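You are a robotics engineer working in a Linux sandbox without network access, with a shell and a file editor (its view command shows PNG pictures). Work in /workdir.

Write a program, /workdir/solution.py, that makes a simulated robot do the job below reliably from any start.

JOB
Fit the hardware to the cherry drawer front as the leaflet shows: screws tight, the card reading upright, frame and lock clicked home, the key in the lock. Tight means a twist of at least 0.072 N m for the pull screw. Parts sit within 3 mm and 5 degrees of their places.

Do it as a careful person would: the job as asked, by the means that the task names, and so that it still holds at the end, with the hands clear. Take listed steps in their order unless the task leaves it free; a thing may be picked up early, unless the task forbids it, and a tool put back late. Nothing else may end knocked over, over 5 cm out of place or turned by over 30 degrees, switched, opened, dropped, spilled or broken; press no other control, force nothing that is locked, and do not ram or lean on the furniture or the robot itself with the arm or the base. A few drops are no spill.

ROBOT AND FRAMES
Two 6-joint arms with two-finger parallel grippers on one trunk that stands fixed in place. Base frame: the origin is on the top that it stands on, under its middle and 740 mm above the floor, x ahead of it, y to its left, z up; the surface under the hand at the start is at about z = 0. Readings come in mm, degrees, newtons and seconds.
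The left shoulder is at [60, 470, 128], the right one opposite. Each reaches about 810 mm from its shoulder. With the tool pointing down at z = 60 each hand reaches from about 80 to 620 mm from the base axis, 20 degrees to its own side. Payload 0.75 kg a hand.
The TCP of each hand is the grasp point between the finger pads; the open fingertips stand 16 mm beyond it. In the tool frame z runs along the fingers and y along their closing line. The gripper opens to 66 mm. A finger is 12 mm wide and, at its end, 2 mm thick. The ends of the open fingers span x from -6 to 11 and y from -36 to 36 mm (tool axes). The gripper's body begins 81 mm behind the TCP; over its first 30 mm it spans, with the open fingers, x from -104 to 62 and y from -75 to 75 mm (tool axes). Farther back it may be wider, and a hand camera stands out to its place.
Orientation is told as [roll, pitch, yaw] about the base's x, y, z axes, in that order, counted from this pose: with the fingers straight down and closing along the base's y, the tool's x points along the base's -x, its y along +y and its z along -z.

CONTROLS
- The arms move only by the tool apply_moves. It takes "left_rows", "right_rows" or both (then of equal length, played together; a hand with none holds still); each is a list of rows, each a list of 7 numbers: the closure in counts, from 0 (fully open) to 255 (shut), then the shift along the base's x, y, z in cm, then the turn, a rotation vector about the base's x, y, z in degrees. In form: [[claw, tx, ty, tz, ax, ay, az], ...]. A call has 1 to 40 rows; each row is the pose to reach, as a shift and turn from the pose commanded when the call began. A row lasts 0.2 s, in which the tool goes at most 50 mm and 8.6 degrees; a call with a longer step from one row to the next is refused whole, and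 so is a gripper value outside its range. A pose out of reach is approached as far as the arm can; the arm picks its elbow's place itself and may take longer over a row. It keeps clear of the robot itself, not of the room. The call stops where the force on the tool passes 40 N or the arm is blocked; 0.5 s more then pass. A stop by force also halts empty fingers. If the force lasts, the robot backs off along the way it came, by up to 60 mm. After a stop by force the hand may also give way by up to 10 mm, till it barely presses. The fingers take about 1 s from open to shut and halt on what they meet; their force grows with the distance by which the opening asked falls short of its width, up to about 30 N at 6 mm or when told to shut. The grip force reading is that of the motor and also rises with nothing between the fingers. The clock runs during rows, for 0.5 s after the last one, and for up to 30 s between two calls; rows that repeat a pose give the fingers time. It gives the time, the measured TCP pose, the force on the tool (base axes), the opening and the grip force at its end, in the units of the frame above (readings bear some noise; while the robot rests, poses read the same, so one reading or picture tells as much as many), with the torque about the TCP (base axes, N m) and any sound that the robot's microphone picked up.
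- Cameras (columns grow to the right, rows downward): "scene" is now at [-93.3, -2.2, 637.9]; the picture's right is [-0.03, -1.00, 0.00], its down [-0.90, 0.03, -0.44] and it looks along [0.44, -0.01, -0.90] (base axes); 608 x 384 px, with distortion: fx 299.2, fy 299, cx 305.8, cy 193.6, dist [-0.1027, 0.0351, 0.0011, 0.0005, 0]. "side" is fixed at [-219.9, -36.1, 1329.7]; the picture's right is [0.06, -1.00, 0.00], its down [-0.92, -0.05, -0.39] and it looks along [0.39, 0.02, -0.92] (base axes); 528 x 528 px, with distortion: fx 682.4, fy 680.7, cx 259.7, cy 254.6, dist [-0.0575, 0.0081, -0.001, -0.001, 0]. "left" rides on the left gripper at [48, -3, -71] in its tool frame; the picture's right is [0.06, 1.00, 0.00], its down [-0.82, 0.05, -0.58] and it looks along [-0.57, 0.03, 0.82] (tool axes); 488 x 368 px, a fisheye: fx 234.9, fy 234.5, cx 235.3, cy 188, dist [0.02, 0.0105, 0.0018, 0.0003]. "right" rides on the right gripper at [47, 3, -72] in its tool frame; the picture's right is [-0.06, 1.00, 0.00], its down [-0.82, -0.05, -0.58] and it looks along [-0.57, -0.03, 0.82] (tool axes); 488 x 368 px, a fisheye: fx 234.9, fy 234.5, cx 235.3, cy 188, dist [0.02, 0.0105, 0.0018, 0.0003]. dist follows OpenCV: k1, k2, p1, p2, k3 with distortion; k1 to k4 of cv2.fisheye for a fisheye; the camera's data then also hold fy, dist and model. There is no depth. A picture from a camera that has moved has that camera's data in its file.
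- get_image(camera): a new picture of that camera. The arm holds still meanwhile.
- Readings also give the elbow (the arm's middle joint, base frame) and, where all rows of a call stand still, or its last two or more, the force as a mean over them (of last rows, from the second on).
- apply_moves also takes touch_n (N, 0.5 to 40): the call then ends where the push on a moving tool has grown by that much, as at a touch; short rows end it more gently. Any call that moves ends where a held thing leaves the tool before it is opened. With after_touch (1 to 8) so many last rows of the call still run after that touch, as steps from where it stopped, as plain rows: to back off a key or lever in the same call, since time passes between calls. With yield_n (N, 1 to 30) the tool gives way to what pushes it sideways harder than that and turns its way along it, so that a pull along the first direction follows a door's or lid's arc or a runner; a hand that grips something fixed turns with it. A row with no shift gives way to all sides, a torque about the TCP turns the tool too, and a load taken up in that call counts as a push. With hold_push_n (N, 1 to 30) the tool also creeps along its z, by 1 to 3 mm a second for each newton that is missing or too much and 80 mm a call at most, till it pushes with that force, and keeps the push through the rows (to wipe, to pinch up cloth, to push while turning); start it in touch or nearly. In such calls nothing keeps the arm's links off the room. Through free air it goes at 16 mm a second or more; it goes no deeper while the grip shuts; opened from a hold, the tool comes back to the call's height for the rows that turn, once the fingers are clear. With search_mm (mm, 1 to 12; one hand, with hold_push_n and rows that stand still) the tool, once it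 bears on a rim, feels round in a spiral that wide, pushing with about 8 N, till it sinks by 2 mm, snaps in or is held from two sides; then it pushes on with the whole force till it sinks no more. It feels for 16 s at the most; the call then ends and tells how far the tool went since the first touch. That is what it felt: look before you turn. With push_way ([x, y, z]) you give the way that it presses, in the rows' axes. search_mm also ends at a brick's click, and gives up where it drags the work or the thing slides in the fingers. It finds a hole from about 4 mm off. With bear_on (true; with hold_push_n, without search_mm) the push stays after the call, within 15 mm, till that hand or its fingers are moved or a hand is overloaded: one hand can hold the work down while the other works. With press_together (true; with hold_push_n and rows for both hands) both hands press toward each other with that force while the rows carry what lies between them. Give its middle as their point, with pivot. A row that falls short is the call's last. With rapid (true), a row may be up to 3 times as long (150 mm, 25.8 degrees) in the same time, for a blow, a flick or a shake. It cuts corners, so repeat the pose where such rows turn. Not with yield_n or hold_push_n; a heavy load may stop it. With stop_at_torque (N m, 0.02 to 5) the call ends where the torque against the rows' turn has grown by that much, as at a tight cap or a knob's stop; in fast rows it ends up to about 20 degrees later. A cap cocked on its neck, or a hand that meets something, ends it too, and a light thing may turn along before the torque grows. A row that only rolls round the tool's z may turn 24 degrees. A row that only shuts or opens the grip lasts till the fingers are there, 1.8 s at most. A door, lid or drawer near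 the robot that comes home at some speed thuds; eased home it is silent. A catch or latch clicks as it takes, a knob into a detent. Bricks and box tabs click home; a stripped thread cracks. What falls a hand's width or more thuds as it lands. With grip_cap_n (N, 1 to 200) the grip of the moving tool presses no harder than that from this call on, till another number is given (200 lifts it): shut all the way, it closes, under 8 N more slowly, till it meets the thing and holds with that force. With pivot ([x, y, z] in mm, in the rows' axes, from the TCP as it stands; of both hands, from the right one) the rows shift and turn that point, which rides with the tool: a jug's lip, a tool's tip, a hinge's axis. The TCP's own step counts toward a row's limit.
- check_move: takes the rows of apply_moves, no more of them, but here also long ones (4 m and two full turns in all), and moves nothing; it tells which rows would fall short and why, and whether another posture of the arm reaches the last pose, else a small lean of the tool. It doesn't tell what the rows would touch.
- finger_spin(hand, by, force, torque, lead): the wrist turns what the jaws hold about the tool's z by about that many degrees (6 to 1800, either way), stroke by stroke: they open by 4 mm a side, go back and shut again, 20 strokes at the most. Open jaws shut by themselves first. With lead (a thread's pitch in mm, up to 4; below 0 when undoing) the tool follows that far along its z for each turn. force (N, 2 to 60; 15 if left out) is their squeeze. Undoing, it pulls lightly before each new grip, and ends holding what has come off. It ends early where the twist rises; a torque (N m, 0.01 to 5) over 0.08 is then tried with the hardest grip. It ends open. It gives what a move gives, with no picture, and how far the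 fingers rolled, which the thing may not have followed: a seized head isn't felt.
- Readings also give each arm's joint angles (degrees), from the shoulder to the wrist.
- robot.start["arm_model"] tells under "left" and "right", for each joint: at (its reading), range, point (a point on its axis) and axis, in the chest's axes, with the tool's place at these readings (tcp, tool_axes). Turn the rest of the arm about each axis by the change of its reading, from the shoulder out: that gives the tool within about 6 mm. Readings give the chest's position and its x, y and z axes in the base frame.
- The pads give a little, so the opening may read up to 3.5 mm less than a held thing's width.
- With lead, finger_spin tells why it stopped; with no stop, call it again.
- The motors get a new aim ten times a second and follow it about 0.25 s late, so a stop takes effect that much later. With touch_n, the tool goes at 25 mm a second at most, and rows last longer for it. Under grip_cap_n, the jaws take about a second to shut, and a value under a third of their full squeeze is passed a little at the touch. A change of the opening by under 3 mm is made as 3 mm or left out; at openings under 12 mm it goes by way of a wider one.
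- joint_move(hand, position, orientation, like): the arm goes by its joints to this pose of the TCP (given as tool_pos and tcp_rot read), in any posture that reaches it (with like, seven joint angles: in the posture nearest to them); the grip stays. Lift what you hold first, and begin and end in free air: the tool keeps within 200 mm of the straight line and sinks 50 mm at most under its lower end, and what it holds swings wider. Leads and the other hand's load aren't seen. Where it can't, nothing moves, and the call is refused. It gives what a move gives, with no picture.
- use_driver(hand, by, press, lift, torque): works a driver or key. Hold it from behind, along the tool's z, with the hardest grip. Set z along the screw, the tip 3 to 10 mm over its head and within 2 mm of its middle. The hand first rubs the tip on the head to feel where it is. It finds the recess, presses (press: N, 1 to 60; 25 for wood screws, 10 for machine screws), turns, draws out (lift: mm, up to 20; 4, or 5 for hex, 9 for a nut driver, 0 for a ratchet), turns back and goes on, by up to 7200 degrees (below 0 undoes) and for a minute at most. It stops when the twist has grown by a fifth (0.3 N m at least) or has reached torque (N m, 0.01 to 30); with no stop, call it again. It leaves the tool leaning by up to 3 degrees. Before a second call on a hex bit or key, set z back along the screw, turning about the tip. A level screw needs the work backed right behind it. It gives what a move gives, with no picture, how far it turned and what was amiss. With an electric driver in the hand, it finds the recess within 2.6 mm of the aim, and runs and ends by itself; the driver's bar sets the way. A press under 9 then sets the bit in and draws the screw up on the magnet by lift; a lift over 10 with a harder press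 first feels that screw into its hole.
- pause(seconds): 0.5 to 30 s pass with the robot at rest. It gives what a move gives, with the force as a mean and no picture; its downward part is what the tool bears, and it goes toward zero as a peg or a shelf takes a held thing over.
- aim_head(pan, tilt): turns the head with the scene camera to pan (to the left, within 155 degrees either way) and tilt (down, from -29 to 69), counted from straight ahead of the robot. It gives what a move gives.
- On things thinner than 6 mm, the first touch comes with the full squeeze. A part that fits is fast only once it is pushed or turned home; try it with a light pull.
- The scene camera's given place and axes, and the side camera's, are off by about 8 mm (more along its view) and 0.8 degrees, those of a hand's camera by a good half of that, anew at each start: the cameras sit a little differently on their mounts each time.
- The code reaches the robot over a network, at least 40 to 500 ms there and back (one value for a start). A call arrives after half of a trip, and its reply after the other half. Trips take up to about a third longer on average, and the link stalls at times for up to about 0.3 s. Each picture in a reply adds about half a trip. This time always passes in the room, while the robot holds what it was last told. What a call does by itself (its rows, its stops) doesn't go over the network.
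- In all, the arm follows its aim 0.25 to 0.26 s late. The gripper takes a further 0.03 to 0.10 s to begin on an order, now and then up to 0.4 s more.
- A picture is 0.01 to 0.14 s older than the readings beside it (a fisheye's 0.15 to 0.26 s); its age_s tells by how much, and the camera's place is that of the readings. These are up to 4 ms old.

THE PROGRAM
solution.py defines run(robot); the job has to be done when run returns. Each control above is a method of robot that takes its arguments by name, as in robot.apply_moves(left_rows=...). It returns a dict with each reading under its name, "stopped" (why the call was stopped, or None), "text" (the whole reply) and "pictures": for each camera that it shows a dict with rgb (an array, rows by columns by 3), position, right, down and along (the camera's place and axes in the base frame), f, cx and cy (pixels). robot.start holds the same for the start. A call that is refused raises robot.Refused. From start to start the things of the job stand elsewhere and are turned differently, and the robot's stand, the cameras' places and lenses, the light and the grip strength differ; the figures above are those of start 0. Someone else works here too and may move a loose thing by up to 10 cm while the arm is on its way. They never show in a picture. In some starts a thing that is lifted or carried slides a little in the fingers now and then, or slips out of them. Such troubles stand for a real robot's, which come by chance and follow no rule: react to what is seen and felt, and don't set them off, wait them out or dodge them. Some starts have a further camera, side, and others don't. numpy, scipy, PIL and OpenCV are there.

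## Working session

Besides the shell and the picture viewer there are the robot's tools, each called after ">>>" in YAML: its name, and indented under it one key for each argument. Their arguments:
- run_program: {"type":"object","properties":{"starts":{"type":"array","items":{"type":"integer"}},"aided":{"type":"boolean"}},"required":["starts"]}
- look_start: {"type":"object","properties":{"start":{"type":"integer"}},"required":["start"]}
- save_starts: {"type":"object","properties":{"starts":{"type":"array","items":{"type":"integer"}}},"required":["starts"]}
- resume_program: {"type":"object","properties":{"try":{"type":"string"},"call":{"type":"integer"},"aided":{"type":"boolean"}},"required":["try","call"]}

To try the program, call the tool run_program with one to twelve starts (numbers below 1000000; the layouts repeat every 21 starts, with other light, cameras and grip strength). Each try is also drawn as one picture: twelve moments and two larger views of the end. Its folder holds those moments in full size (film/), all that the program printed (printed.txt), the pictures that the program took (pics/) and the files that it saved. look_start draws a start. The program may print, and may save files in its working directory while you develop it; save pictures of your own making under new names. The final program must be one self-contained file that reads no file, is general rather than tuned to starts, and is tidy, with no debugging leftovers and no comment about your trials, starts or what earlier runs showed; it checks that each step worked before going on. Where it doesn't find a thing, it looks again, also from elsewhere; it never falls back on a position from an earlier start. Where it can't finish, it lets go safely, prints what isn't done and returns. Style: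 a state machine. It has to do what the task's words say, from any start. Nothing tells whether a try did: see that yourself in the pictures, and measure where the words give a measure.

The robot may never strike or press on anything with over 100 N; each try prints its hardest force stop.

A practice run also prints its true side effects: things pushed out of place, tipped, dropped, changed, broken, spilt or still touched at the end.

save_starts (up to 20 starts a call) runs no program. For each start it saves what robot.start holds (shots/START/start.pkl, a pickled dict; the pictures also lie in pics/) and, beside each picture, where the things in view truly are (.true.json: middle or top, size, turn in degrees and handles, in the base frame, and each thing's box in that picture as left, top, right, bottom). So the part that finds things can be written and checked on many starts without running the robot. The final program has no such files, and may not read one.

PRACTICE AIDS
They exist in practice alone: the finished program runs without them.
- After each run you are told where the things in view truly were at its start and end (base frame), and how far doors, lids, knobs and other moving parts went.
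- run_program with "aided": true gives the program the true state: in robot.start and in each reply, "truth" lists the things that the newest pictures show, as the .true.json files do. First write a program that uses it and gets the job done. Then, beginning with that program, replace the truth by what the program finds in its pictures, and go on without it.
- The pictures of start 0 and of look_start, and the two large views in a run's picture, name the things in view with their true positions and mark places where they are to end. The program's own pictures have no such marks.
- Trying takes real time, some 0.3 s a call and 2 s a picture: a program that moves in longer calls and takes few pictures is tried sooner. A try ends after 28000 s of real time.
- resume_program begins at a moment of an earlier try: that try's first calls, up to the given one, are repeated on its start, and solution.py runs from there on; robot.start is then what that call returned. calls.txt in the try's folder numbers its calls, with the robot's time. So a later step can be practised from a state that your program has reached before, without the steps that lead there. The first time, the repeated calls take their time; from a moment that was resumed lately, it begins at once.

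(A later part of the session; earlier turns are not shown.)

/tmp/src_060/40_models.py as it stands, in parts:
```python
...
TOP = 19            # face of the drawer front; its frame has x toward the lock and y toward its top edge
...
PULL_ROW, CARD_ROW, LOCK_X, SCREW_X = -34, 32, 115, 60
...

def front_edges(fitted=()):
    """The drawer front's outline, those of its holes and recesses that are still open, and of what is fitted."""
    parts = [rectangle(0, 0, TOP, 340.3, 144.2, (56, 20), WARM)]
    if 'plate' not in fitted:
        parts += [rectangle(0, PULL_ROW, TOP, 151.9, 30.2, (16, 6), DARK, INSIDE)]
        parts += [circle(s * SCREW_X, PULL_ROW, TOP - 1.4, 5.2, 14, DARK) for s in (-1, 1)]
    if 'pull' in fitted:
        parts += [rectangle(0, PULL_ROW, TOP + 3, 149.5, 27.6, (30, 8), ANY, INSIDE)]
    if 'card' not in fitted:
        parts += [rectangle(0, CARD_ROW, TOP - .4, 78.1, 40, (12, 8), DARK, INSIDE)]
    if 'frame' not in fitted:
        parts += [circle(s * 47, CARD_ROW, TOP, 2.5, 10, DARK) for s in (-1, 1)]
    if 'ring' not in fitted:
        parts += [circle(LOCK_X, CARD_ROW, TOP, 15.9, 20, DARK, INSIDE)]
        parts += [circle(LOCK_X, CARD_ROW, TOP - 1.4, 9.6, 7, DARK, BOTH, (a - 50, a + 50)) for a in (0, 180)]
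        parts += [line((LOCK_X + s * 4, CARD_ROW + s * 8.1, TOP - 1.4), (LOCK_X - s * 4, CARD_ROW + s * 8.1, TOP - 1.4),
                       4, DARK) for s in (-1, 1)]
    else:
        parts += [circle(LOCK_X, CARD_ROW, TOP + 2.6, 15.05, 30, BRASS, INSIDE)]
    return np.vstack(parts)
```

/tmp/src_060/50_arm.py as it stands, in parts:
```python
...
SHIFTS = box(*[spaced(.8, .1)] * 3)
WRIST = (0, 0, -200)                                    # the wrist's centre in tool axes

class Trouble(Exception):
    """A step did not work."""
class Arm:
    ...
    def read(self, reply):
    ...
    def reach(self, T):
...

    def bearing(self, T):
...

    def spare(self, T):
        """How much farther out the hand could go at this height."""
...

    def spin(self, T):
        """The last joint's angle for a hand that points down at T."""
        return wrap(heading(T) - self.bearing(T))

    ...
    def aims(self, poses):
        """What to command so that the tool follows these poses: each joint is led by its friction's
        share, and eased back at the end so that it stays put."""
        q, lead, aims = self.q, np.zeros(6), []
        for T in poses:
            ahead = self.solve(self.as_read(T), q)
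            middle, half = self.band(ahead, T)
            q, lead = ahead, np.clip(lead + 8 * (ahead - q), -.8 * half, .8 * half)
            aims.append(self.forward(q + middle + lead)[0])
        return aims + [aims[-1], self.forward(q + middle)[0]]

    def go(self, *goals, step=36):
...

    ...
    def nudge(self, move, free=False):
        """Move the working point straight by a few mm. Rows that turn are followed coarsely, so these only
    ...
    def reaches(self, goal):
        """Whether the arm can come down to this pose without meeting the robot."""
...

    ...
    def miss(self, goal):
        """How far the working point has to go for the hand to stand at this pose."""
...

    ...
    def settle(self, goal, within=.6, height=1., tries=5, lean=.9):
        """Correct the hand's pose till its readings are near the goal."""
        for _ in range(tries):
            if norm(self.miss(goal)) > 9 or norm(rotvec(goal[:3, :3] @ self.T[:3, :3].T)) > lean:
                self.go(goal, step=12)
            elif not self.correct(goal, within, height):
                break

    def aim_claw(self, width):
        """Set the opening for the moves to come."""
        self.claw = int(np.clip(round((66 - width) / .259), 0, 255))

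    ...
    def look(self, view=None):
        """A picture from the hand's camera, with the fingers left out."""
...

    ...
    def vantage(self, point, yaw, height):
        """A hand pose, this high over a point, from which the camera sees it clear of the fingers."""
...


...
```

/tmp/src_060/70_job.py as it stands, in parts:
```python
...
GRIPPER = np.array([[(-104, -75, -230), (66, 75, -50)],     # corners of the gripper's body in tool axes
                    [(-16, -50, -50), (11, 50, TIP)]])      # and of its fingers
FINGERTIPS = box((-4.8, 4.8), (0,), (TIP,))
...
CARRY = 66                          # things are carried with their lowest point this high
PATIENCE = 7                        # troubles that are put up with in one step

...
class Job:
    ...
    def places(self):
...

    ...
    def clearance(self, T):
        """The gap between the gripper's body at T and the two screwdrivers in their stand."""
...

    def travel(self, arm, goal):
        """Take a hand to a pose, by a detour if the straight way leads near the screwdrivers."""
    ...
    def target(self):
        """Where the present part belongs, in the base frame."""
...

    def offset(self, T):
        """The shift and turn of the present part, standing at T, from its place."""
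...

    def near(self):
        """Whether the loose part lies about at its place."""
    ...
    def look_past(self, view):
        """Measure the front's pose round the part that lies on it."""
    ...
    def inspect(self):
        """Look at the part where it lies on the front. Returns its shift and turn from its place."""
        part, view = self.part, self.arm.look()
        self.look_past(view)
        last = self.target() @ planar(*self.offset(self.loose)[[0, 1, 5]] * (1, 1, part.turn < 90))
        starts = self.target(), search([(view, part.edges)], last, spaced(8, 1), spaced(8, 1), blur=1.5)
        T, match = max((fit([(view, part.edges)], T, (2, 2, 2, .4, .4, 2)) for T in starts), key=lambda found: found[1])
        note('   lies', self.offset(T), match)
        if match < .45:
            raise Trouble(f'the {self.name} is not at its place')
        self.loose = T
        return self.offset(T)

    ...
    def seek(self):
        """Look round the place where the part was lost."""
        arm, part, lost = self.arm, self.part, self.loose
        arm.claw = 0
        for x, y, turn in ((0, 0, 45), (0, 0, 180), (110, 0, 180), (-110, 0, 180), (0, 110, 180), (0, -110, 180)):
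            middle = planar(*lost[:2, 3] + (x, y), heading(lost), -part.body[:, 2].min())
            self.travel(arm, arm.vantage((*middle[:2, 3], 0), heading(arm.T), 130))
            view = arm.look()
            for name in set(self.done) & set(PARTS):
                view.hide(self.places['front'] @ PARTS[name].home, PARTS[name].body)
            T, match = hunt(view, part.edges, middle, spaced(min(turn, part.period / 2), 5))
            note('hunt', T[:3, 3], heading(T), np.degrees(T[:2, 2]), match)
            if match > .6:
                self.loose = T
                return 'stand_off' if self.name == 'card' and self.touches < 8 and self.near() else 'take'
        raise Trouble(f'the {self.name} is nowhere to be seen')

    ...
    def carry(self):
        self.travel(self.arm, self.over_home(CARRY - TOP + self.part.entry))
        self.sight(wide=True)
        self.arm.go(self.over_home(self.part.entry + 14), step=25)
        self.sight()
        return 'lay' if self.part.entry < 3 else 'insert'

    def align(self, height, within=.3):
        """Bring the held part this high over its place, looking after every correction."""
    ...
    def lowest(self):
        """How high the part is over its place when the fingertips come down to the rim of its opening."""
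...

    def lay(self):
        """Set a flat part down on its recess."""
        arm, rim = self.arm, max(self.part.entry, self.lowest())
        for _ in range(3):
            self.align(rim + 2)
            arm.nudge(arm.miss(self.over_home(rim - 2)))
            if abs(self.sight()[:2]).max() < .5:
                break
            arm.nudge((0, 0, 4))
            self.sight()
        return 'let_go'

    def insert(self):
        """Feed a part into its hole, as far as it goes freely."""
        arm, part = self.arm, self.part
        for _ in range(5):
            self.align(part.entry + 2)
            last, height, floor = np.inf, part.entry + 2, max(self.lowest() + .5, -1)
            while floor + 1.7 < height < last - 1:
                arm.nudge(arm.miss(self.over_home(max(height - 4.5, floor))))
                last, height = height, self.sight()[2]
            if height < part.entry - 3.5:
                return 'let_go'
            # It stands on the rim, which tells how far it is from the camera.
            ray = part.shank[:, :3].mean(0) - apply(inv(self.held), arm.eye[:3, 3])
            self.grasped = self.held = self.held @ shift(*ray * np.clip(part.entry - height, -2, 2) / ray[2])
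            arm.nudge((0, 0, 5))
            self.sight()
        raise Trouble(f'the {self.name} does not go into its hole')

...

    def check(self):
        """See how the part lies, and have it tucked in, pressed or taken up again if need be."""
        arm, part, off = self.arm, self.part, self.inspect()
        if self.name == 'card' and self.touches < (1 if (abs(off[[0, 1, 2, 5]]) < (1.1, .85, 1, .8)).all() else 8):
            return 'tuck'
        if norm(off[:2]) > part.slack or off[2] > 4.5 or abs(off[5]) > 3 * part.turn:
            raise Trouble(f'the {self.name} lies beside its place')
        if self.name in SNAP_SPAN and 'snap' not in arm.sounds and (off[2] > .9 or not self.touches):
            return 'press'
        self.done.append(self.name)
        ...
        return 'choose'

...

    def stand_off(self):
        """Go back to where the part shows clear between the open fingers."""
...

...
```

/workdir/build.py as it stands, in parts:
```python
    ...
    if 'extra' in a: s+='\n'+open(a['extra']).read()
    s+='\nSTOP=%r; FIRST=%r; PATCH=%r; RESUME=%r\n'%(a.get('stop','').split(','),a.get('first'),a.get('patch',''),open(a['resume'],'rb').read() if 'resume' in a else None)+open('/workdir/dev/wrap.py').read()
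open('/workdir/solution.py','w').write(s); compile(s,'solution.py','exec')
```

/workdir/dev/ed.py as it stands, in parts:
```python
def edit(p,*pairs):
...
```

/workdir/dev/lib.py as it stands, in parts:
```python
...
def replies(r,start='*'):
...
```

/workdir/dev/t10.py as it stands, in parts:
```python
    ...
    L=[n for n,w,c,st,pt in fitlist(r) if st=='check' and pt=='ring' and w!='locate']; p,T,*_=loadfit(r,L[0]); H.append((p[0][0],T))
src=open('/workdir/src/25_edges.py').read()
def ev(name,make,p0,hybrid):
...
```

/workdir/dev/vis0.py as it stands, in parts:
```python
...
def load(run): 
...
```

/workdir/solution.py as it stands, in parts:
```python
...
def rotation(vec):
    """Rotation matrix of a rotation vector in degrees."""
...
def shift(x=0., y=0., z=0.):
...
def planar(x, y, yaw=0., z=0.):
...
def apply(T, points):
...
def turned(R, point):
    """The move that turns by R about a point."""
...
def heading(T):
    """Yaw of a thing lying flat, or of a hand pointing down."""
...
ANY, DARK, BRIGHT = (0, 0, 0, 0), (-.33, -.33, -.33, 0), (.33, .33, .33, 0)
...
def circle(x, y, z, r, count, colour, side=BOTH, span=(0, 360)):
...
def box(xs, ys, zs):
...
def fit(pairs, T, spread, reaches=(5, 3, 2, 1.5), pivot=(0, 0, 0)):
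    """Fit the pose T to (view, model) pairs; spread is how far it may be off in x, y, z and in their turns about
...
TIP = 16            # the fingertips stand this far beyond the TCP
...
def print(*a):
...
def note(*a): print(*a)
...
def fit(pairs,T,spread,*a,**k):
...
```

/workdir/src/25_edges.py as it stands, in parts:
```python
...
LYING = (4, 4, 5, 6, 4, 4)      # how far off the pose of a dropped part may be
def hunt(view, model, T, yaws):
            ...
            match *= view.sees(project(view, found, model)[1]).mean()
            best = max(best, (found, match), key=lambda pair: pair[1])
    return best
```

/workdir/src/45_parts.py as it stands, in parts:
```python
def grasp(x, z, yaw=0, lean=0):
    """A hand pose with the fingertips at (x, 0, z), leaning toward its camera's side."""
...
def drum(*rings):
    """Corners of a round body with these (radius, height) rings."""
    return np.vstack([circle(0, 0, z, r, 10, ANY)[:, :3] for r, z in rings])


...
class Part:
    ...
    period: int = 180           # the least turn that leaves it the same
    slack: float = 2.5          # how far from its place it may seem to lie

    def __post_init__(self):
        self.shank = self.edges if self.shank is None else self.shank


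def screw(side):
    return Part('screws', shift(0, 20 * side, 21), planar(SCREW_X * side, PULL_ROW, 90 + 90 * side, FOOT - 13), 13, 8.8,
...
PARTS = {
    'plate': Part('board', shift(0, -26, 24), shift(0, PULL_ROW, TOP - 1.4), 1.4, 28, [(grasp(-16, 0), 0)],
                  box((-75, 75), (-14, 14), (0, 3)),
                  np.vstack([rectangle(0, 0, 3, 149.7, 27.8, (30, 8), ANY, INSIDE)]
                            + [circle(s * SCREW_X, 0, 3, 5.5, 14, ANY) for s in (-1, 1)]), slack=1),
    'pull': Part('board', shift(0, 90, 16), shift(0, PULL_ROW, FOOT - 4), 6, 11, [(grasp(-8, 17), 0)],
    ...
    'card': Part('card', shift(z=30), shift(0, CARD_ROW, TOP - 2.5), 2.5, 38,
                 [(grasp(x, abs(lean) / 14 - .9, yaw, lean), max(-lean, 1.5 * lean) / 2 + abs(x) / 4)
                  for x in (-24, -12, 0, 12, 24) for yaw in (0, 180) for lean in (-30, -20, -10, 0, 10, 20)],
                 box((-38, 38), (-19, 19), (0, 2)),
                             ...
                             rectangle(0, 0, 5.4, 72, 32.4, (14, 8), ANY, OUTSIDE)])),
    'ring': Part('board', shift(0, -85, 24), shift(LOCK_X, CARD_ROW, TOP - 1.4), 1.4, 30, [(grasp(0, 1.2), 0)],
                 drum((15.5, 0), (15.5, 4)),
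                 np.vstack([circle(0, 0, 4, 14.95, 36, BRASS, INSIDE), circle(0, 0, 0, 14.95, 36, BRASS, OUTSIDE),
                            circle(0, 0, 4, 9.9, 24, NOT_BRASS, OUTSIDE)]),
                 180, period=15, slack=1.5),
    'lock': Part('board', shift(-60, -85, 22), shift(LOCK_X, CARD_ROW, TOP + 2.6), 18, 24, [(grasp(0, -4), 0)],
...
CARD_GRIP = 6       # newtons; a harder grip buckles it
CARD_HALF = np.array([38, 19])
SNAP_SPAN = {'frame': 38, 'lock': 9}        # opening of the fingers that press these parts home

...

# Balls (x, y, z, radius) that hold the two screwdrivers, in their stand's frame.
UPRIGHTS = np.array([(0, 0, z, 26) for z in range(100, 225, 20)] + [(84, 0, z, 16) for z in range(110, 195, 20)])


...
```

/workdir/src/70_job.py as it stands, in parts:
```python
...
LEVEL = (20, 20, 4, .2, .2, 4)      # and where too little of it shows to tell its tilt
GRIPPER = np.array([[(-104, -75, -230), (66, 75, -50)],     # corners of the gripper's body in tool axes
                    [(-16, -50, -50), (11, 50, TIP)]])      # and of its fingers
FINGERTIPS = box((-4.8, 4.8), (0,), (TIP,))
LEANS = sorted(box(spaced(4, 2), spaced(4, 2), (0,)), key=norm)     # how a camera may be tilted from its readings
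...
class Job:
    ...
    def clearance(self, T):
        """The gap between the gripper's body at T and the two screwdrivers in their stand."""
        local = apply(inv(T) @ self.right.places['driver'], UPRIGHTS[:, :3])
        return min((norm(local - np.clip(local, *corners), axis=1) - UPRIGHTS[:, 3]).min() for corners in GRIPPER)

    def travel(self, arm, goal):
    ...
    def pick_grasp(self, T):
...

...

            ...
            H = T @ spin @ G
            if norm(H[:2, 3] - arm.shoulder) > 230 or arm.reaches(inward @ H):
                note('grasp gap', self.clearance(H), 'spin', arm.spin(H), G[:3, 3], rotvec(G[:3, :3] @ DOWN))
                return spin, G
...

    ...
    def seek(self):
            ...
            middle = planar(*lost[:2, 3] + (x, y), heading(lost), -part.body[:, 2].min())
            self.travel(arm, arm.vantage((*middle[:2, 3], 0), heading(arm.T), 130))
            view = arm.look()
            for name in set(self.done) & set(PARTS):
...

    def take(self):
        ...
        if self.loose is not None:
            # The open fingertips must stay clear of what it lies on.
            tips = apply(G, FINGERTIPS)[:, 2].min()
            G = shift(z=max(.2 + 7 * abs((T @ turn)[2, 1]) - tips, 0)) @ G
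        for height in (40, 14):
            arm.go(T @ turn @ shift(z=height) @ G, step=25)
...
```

View /tmp/m.png

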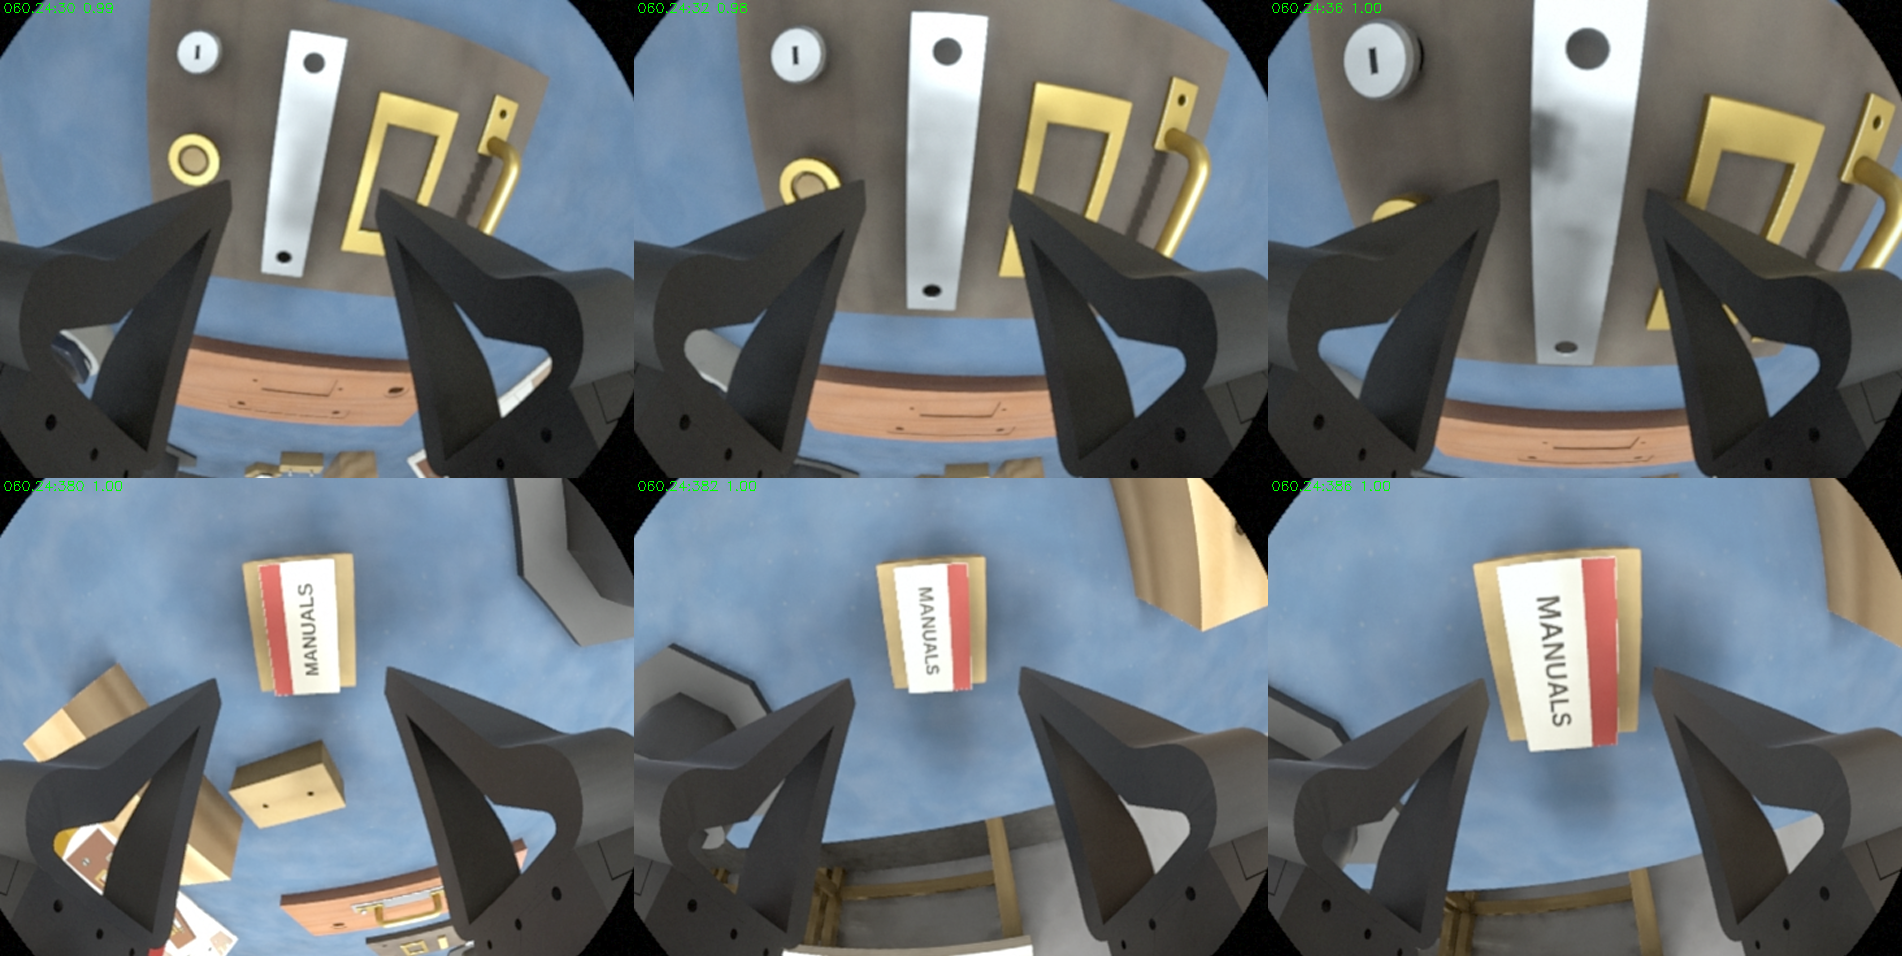

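```bash
cd /workdir && cat > /tmp/e1.py <<'EOF'
import sys; sys.path.insert(0,'/workdir/dev')
from ed import edit
edit('src/45_parts.py',
("""    slack: float = 2.5          # how far from its place it may seem to lie

    def __post_init__(self):
        self.shank = self.edges if self.shank is None else self.shank
""","""
    def __post_init__(self):
        self.shank = self.edges if self.shank is None else self.shank
        self.flat = self.entry < 3      # whether it just lies in a shallow recess
"""),
("1.4, 28, [(grasp(-16, 0), 0)],","1.4, 28, [(grasp(-16, -5), 0)],"),
("for s in (-1, 1)]), slack=1),","for s in (-1, 1)])),"),
("""                 [(grasp(x, abs(lean) / 14 - .9, yaw, lean), max(-lean, 1.5 * lean) / 2 + abs(x) / 4)
                  for x in (-24, -12, 0, 12, 24) for yaw in (0, 180) for lean in (-30, -20, -10, 0, 10, 20)],""",
"""                 [(grasp(x, abs(lean) / 12 - 6, yaw, lean), max(-lean, 1.5 * lean) / 2 + abs(x) / 4)
                  for x in spaced(30, 10) for yaw in (0, 180) for lean in spaced(30, 10)],"""),
("[(grasp(0, 1.2), 0)],\n                 drum((15.5, 0), (15.5, 4)),","[(grasp(0, -4.5), 0)],\n                 drum((15.5, 0), (15.5, 4)),"),
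("180, period=15, slack=1.5),","180, period=15),"),
("CARD_HALF = np.array([38, 19])\n",""),
)
edit('src/50_arm.py',
('''    def spin(self, T):''','''    def reachable(self, T):
        """The pose, leaned about the fingertips as far as it takes to bring the wrist within reach."""
        axis = rotation((0, 0, self.bearing(T)))[:, 1]
        return turned(rotation(axis * np.clip(self.spare(T) - 6, -60, 0) / 3.7), apply(T, (0, 0, TIP))) @ T

    def spin(self, T):'''),
("""        for T in poses:
            ahead = self.solve""","""        for T in map(self.reachable, poses):
            ahead = self.solve"""),
("""        for _ in range(tries):
            if norm(self.miss(goal)) > 9""","""        goal = self.reachable(goal)
        for _ in range(tries):
            if norm(self.miss(goal)) > 9"""),
)
s=open('/workdir/src/70_job.py').read()
a=s.index('    def lay(self):'); b=s.index('    def insert(self):')
s=s[:a]+'''    def lay(self):
        """Hold a flat part over its recess, with the fingertips just clear of the rim."""
        self.align(max(self.part.entry, self.lowest()) + 1)
        return 'let_go'

'''+s[b:]
a=s.index('    def check(self):'); b=s.index('    def stand_off(self):')
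s=s[:a]+'''    def overhang(self):
        """Where the flat part stands out most beyond its place: how far, the point of its edge, and the way out."""
        off, half = self.offset(self.loose), self.part.body[:, :2].max(0)
        yaw = off[5] * (self.part.turn < 90)
        corners = apply(planar(*off[:2], yaw), box(*np.outer(half, (-1, 1)), (0,)))[:, :2]
        corner, axis = np.unravel_index((abs(corners) - half).argmax(), corners.shape)
        signs, way = np.sign(corners[corner]), np.eye(2)[axis]
        edge = apply(planar(*off[:2], yaw), (*signs * half * np.maximum(way, min(abs(yaw) / 3, .7)), 0))[:2]
        return abs(corners[corner, axis]) - half[axis], edge, way * signs

    def check(self):
        """See how the part lies, and have it tucked in, pressed or taken up again if need be."""
        arm, part, off = self.arm, self.part, self.inspect()
        if part.flat and self.touches < TUCKS:
            if self.overhang()[0] > (.3 if self.touches < 2 else 1.1) or self.name == 'card' and off[2] > 1:
                return 'tuck'
        if norm(off[:2]) > 2.5 or off[2] > 4.5 or abs(off[5]) > 3 * part.turn:
            raise Trouble(f'the {self.name} lies beside its place')
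        if self.name in SNAP_SPAN and 'snap' not in arm.sounds and (off[2] > .9 or not self.touches):
            return 'press'
        self.done.append(self.name)
        arm.go(shift(z=CARRY + TIP - arm.T[2, 3]) @ arm.T)
        return 'choose'

    def tuck(self):
        """Skim the shut fingertips over the rim where the flat part overhangs it most, so that it drops in."""
        arm, (_, edge, way) = self.arm, self.overhang()
        start, stroke = edge + way * (8, 5), edge @ way - self.part.body[:, :2].max(0) @ abs(way) + 4
        yaw = 180 * round(heading(inv(self.target()) @ arm.T) / 180)

        def tips(height):
            return self.target() @ shift(*start) @ grasp(0, self.part.entry + height, yaw)

        arm.claw, arm.point = 255, np.array([0, 0, TIP])
        arm.go(tips(22), tips(10), step=20)
        self.look_past(arm.look())
        arm.settle(tips(3), .6)
        arm.settle(tips(.7), .8, .4, 4)
        note('tuck', way, (inv(self.target()) @ arm.T @ [*arm.point, 1])[:3])
        arm.nudge(-self.target()[:3, :2] @ way * stroke)
        note('tuck', stroke, (inv(self.target()) @ arm.T @ [*arm.point, 1])[:3])
        self.touches += 1
        arm.nudge((0, 0, 6))
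        return 'stand_off'

'''+s[b:]
open('/workdir/src/70_job.py','w').write(s)
edit('src/70_job.py',
("PATIENCE = 7 ","TUCKS = 8                           # tries to tuck a flat part in before it is taken up again\nPATIENCE = 7 "),
("return 'lay' if self.part.entry < 3 else 'insert'","return 'lay' if self.part.flat else 'insert'"),
("return 'stand_off' if self.name == 'card' and self.touches < 8 and self.near() else 'take'","return 'stand_off' if part.flat and self.touches < TUCKS and self.near() else 'take'"),
("""        T, match = max((fit([(view, part.edges)], T, (2, 2, 2, .4, .4, 2)) for T in starts), key=lambda found: found[1])
""","""        spread = (2, 2, .4 if self.name == 'ring' else 2, .4, .4, 2)
        T, match = max((fit([(view, part.edges)], T, spread) for T in starts), key=lambda found: found[1])
"""),
)
edit('src/45_parts.py',("drum((15.5, 0), (15.5, 4)),","drum((15, 0), (15, 4)),"),
("circle(0, 0, z, r, 10, ANY)[:, :3] for r, z in rings","circle(0, 0, z, r, 12, ANY, span=(-15, 345))[:, :3] for r, z in rings"))
EOF
python3 /tmp/e1.py && python3 build.py && python3 - <<'EOF'
import re
s=open('/workdir/solution.py').read().split('\nSTOP=')[0]
exec(s)
print(PARTS['ring'].body.max(0),PARTS['card'].body.max(0),len(PARTS['card'].grasps))
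EOF
```

```text
[15. 15.  4.] [38. 19.  2.] 98
```

```bash
cd /workdir/dev && cat lies.py; python3 lies.py 060 'plate|ring' | head -40; python3 - <<'EOF'
import json,glob
f=sorted(glob.glob('/workdir/shots/*/pics/*scene.true.json'))[0]
for t in json.load(open(f)) if isinstance(json.load(open(f)),list) else json.load(open(f))['things']:
    print({k:v for k,v in t.items() if k!='box'})
EOF
```

```text
"""lies.py run regex : last 'lies' of each part, and number of calls spent per state"""
import sys,glob,re,collections
for d in sorted(glob.glob(f'/workdir/runs/{int(sys.argv[1]):03d}_start*')):
    out=[]; last=0; pst=None
    for l in open(d+'/log.txt'):
        m=re.match(r'=== (\S+) (.*) after call (\d+)',l)
        if m:
            n=int(m[3])
            if pst and pst[0] in('lay','insert') and re.search(sys.argv[2],pst[1]): out.append(f'{pst[1].split()[0]}#{n-last}')
            pst=(m[1],m[2]); last=n
        if 'lies' in l and re.search(sys.argv[2],pst[1]) and pst[0]=='check':
            v=[float(x) for x in re.findall(r'-?\d+\.\d*(?:e-\d+)?',l)]; out.append('(%.1f %.1f %.1f t%.1f %.1f y%.1f m%.2f)'%tuple(v[:7]))
    if out: print(d.split('start')[1],' '.join(out))
21 plate#14 (0.2 0.3 0.7 t-0.0 -0.1 y-0.0 m1.00)
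22 plate#20 (-0.1 0.2 0.7 t-0.1 -0.3 y-0.0 m1.00)
23 plate#46 (-0.2 0.1 0.7 t-0.0 -0.2 y0.1 m1.00)
{'name': 'cherry drawer front', 'centre': [232.0, -15.0, 10.0], 'size': [340.0, 144.0, 19.0], 'yaw': -83.0, 'tilt': 0, 'foot_top_z': [0.0, 19.0]}
{'name': 'pull backplate', 'centre': [387.0, 289.0, 26.0], 'size': [150.0, 28.0, 3.0], 'yaw': -88.0, 'tilt': 0, 'foot_top_z': [24.0, 27.0]}
{'name': 'drawer pull', 'centre': [503.0, 293.0, 31.0], 'size': [140.0, 18.0, 41.0], 'yaw': -88.0, 'tilt': 0, 'foot_top_z': [10.0, 52.0]}
{'name': 'label card', 'centre': [183.0, -358.0, 31.0], 'size': [76.0, 38.0, 2.0], 'yaw': -52.0, 'tilt': 0, 'foot_top_z': [30.0, 32.0]}
{'name': 'lock ring', 'centre': [328.0, 288.0, 26.0], 'size': [30.0, 30.0, 4.0], 'yaw': -88.0, 'tilt': 0, 'foot_top_z': [24.0, 28.0]}
{'name': 'drawer key', 'centre': [331.0, 228.0, 25.0], 'size': [24.0, 6.0, 44.0], 'yaw': -88.0, 'tilt': 3, 'foot_top_z': [3.0, 47.0]}
{'name': 'pull screw', 'centre': [234.0, -257.0, 32.0], 'size': [9.0, 9.0, 22.0], 'yaw': -78.0, 'tilt': 0, 'foot_top_z': [21.0, 43.0]}
{'name': 'pull screw', 'centre': [273.0, -249.0, 32.0], 'size': [9.0, 9.0, 22.0], 'yaw': -78.0, 'tilt': 0, 'foot_top_z': [21.0, 43.0]}
{'name': 'card frame', 'centre': [448.0, 291.0, 16.0], 'size': [104.0, 48.0, 13.0], 'yaw': -88.0, 'tilt': 0, 'foot_top_z': [9.0, 22.0]}
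{'name': 'drawer lock', 'centre': [326.0, 348.0, 16.0], 'size': [24.0, 24.0, 24.0], 'yaw': -88.0, 'tilt': 0, 'foot_top_z': [4.0, 28.0]}
{'name': 'hardware board', 'centre': [413.0, 290.0, 14.0], 'size': [190.0, 240.0, 27.0], 'yaw': -88.0, 'tilt': 0, 'foot_top_z': [0.0, 27.0]}
{'name': 'electric cross screwdriver', 'centre': [382.0, -285.0, 159.0], 'size': [42.0, 42.0, 134.0], 'yaw': -99.0, 'tilt': 0, 'foot_top_z': [92.0, 226.0]}
{'name': 'way bar (green end pushed in: it drives in; red: o', 'centre': [377.0, -284.0, 108.0], 'moves': 'slides', 'axis': [-0.99, 0.16, -0.01], 'now': 5.0, 'shut_open': [-5.0, 5.0]}
{'name': 'electric cross screwdriver shaft', 'centre': [383.0, -285.0, 55.0], 'moves': 'turns', 'axis': [-0.01, 0.0, 1.0], 'pivot': [383.0, -285.0, 6.0], 'now': -0.0, 'shut_open': [0.0, 360.0]}
{'name': 'screw block', 'centre': [253.0, -253.0, 15.0], 'size': [50.0, 80.0, 30.0], 'yaw': -78.0, 'tilt': 0, 'foot_top_z': [0.0, 30.0]}
{'name': 'cross screwdriver', 'centre': [370.0, -367.0, 101.0], 'size': [32.0, 28.0, 190.0], 'yaw': -99.0, 'tilt': 1, 'foot_top_z': [6.0, 196.0]}Traceback (most recent call last):
  File "/workdir/dev/lies.py", line 12, in <module>
    v=[float(x) for x in re.findall(r'-?\d+\.\d*(?:e-\d+)?',l)]; out.append('(%.1f %.1f %.1f t%.1f %.1f y%.1f m%.2f)'%tuple(v[:7]))
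                                                                            ~~~~~~~~~~~~~~~~~~~~~~~~~~~~~~~~~~~~~~~~~^~~~~~~~~~~~~
TypeError: not enough arguments for format string
```

```bash
cd /workdir/dev && python3 - <<'EOF'
from lib import *
import glob,collections
for d in sorted(glob.glob('/workdir/runs/060_start*')+glob.glob('/workdir/runs/055_start*'))[:14]:
    last={}
    f=open(d+'/replies.pkl','rb')
    try:
        while True:
            n,k,kw,o=pickle.load(f)
            for t in o.get('truth') or []:
                if 'foot_top_z' in t: last[t['name']]=t
    except EOFError: pass
    print(d[-11:],[(k.split()[-1],last[k]['foot_top_z']) for k in('pull backplate','drawer pull','lock ring','label card') if k in last])
EOF
```

```text
055_start10 [('backplate', [19.0, 22.0]), ('pull', [16.0, 57.0]), ('ring', [18.0, 22.0]), ('card', [16.0, 19.0])]
055_start11 [('backplate', [19.0, 22.0]), ('pull', [16.0, 57.0]), ('ring', [18.0, 22.0]), ('card', [16.0, 19.0])]
055_start12 [('backplate', [19.0, 22.0]), ('pull', [16.0, 57.0]), ('ring', [24.0, 28.0]), ('card', [30.0, 32.0])]
055_start13 [('backplate', [19.0, 22.0]), ('pull', [26.0, 69.0]), ('ring', [24.0, 28.0]), ('card', [30.0, 32.0])]
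055_start14 [('backplate', [19.0, 22.0]), ('pull', [16.0, 57.0]), ('ring', [18.0, 22.0]), ('card', [16.0, 19.0])]
055_start16 [('backplate', [19.0, 22.0]), ('pull', [16.0, 57.0]), ('ring', [24.0, 28.0]), ('card', [30.0, 32.0])]
055_start17 [('backplate', [19.0, 22.0]), ('pull', [16.0, 57.0]), ('ring', [18.0, 22.0]), ('card', [16.0, 21.0])]
/055_start3 [('backplate', [19.0, 22.0]), ('pull', [16.0, 58.0]), ('ring', [24.0, 28.0]), ('card', [30.0, 32.0])]
/055_start5 [('backplate', [19.0, 22.0]), ('pull', [16.0, 57.0]), ('ring', [24.0, 28.0]), ('card', [30.0, 32.0])]
/055_start6 [('backplate', [19.0, 22.0]), ('pull', [16.0, 57.0]), ('ring', [24.0, 28.0]), ('card', [30.0, 32.0])]
/055_start7 [('backplate', [19.0, 22.0]), ('pull', [16.0, 57.0]), ('ring', [24.0, 28.0]), ('card', [30.0, 32.0])]
/055_start8 [('backplate', [19.0, 22.0]), ('pull', [16.0, 57.0]), ('ring', [18.0, 22.0]), ('card', [16.0, 19.0])]
060_start21 [('backplate', [19.0, 22.0]), ('pull', [16.0, 57.0]), ('ring', [24.0, 28.0]), ('card', [30.0, 32.0])]
060_start22 [('backplate', [19.0, 22.0]), ('pull', [16.0, 57.0]), ('ring', [24.0, 28.0]), ('card', [0.0, 2.0])]
```

```bash
cd /workdir && cat > /tmp/e2.py <<'EOF'
import sys; sys.path.insert(0,'/workdir/dev')
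from ed import edit
edit('src/45_parts.py',
("shift(0, PULL_ROW, TOP - 1.4), 1.4, 28,","shift(0, PULL_ROW, TOP - .4), .4, 28,"),
("""# Balls (x, y, z, radius) that hold the two screwdrivers, in their stand's frame.
UPRIGHTS = np.array([(0, 0, z, 26) for z in range(100, 225, 20)] + [(84, 0, z, 16) for z in range(110, 195, 20)])
""","""# Balls (x, y, z, radius) that hold the two screwdrivers and the upper edges of their stand, in its frame.
UPRIGHTS = np.array([(0, 0, z, 26) for z in range(100, 225, 20)] + [(84, 0, z, 16) for z in range(110, 195, 20)]
                    + [(x, y, 62, 10) for x in np.linspace(-45, 129, 12) for y in (-27, 0, 27)])
"""))
edit('src/25_edges.py',
("""            best = max(best, (found, match), key=lambda pair: pair[1])
    return best
""","""            best = max(best, (found, match), key=lambda pair: pair[1])
    T, match = best
    for _ in range(4):
        T, _ = fit([(view, model)], T, LYING)
    return T, match
"""))
edit('src/70_job.py',
("""GRIPPER = np.array([[(-104, -75, -230), (66, 75, -50)],     # corners of the gripper's body in tool axes
                    [(-16, -50, -50), (11, 50, TIP)]])      # and of its fingers
""",""),
('''        """The gap between the gripper's body at T and the two screwdrivers in their stand."""
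        local = apply(inv(T) @ self.right.places['driver'], UPRIGHTS[:, :3])
        return min((norm(local - np.clip(local, *corners), axis=1) - UPRIGHTS[:, 3]).min() for corners in GRIPPER)
''','''        """The gap between the working hand at T and the two screwdrivers in their stand."""
        local = apply(inv(T) @ self.right.places['driver'], UPRIGHTS[:, :3])
        return min((norm(local - np.clip(local, *corners), axis=1) - UPRIGHTS[:, 3]).min()
                   for corners in hand_boxes(max(66 - CLAW_STEP * self.arm.claw, self.arm.width)))
'''),
("""            if norm(H[:2, 3] - arm.shoulder) > 230 or arm.reaches(inward @ H):
""","""            if self.loose is not None and self.clearance(H) < 0:
                continue
            if norm(H[:2, 3] - arm.shoulder) > 230 or arm.reaches(inward @ H):
"""),
("""            self.travel(arm, arm.vantage((*middle[:2, 3], 0), heading(arm.T), 130))
""","""            spots = [arm.vantage((*middle[:2, 3], 0), heading(arm.T) + yaw, height)
                     for height in (130, 190, 260) for yaw in (0, 90, -90, 180)]
            self.travel(arm, min(spots, key=lambda T: max(15 - self.clearance(T), abs(arm.spin(T)) - 140, 0)))
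"""),
("""            # The open fingertips must stay clear of what it lies on.
            tips = apply(G, FINGERTIPS)[:, 2].min()
            G = shift(z=max(.2 + 7 * abs((T @ turn)[2, 1]) - tips, 0)) @ G
""","""            # The open fingertips go no deeper than to touch what it lies on.
            tips = apply(G, FINGERTIPS)[:, 2].min()
            G = shift(z=max((-.7 if part.flat else .2) + 7 * abs((T @ turn)[2, 1]) - tips, 0)) @ G
"""),
("""            if self.overhang()[0] > (.3 if self.touches < 2 else 1.1) or self.name == 'card' and off[2] > 1:
""","""            limit = .3 if self.touches < 2 and part.entry > 1 else 1
            if self.overhang()[0] > limit or self.name == 'card' and off[2] > 1:
"""),
("""        arm, (_, edge, way) = self.arm, self.overhang()
        start, stroke = edge + way * (8, 5), edge @ way - self.part.body[:, :2].max(0) @ abs(way) + 4
""","""        arm, (_, edge, way) = self.arm, self.overhang()
        start = edge + way * (7.8, 5)
        stroke = 3 + edge @ way - self.part.body[:, :2].max(0) @ abs(way) + min(self.part.entry, 1)
"""),
)
edit('src/40_models.py',
("def front_edges(",'''def hand_boxes(width):
    """Opposite corners of boxes that hold the gripper's body and its fingers at this opening, in tool axes."""
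    return np.array([[(-104, -75, -230), (66, 75, -50)],
                     [(-24, -width / 2 - 34, -50), (17, width / 2 + 34, -14)],
                     [(-13, -width / 2 - 13, -14), (9, width / 2 + 13, TIP)]])


def front_edges('''))
edit('src/50_arm.py',
("(66 - width) / .259","(66 - width) / CLAW_STEP"),
("WRIST = (0, 0, -200) ","CLAW_STEP = .259                                        # mm by which the fingers close for each count\nWRIST = (0, 0, -200) "))
EOF
python3 /tmp/e2.py && python3 build.py
```

```text
(no output)
```

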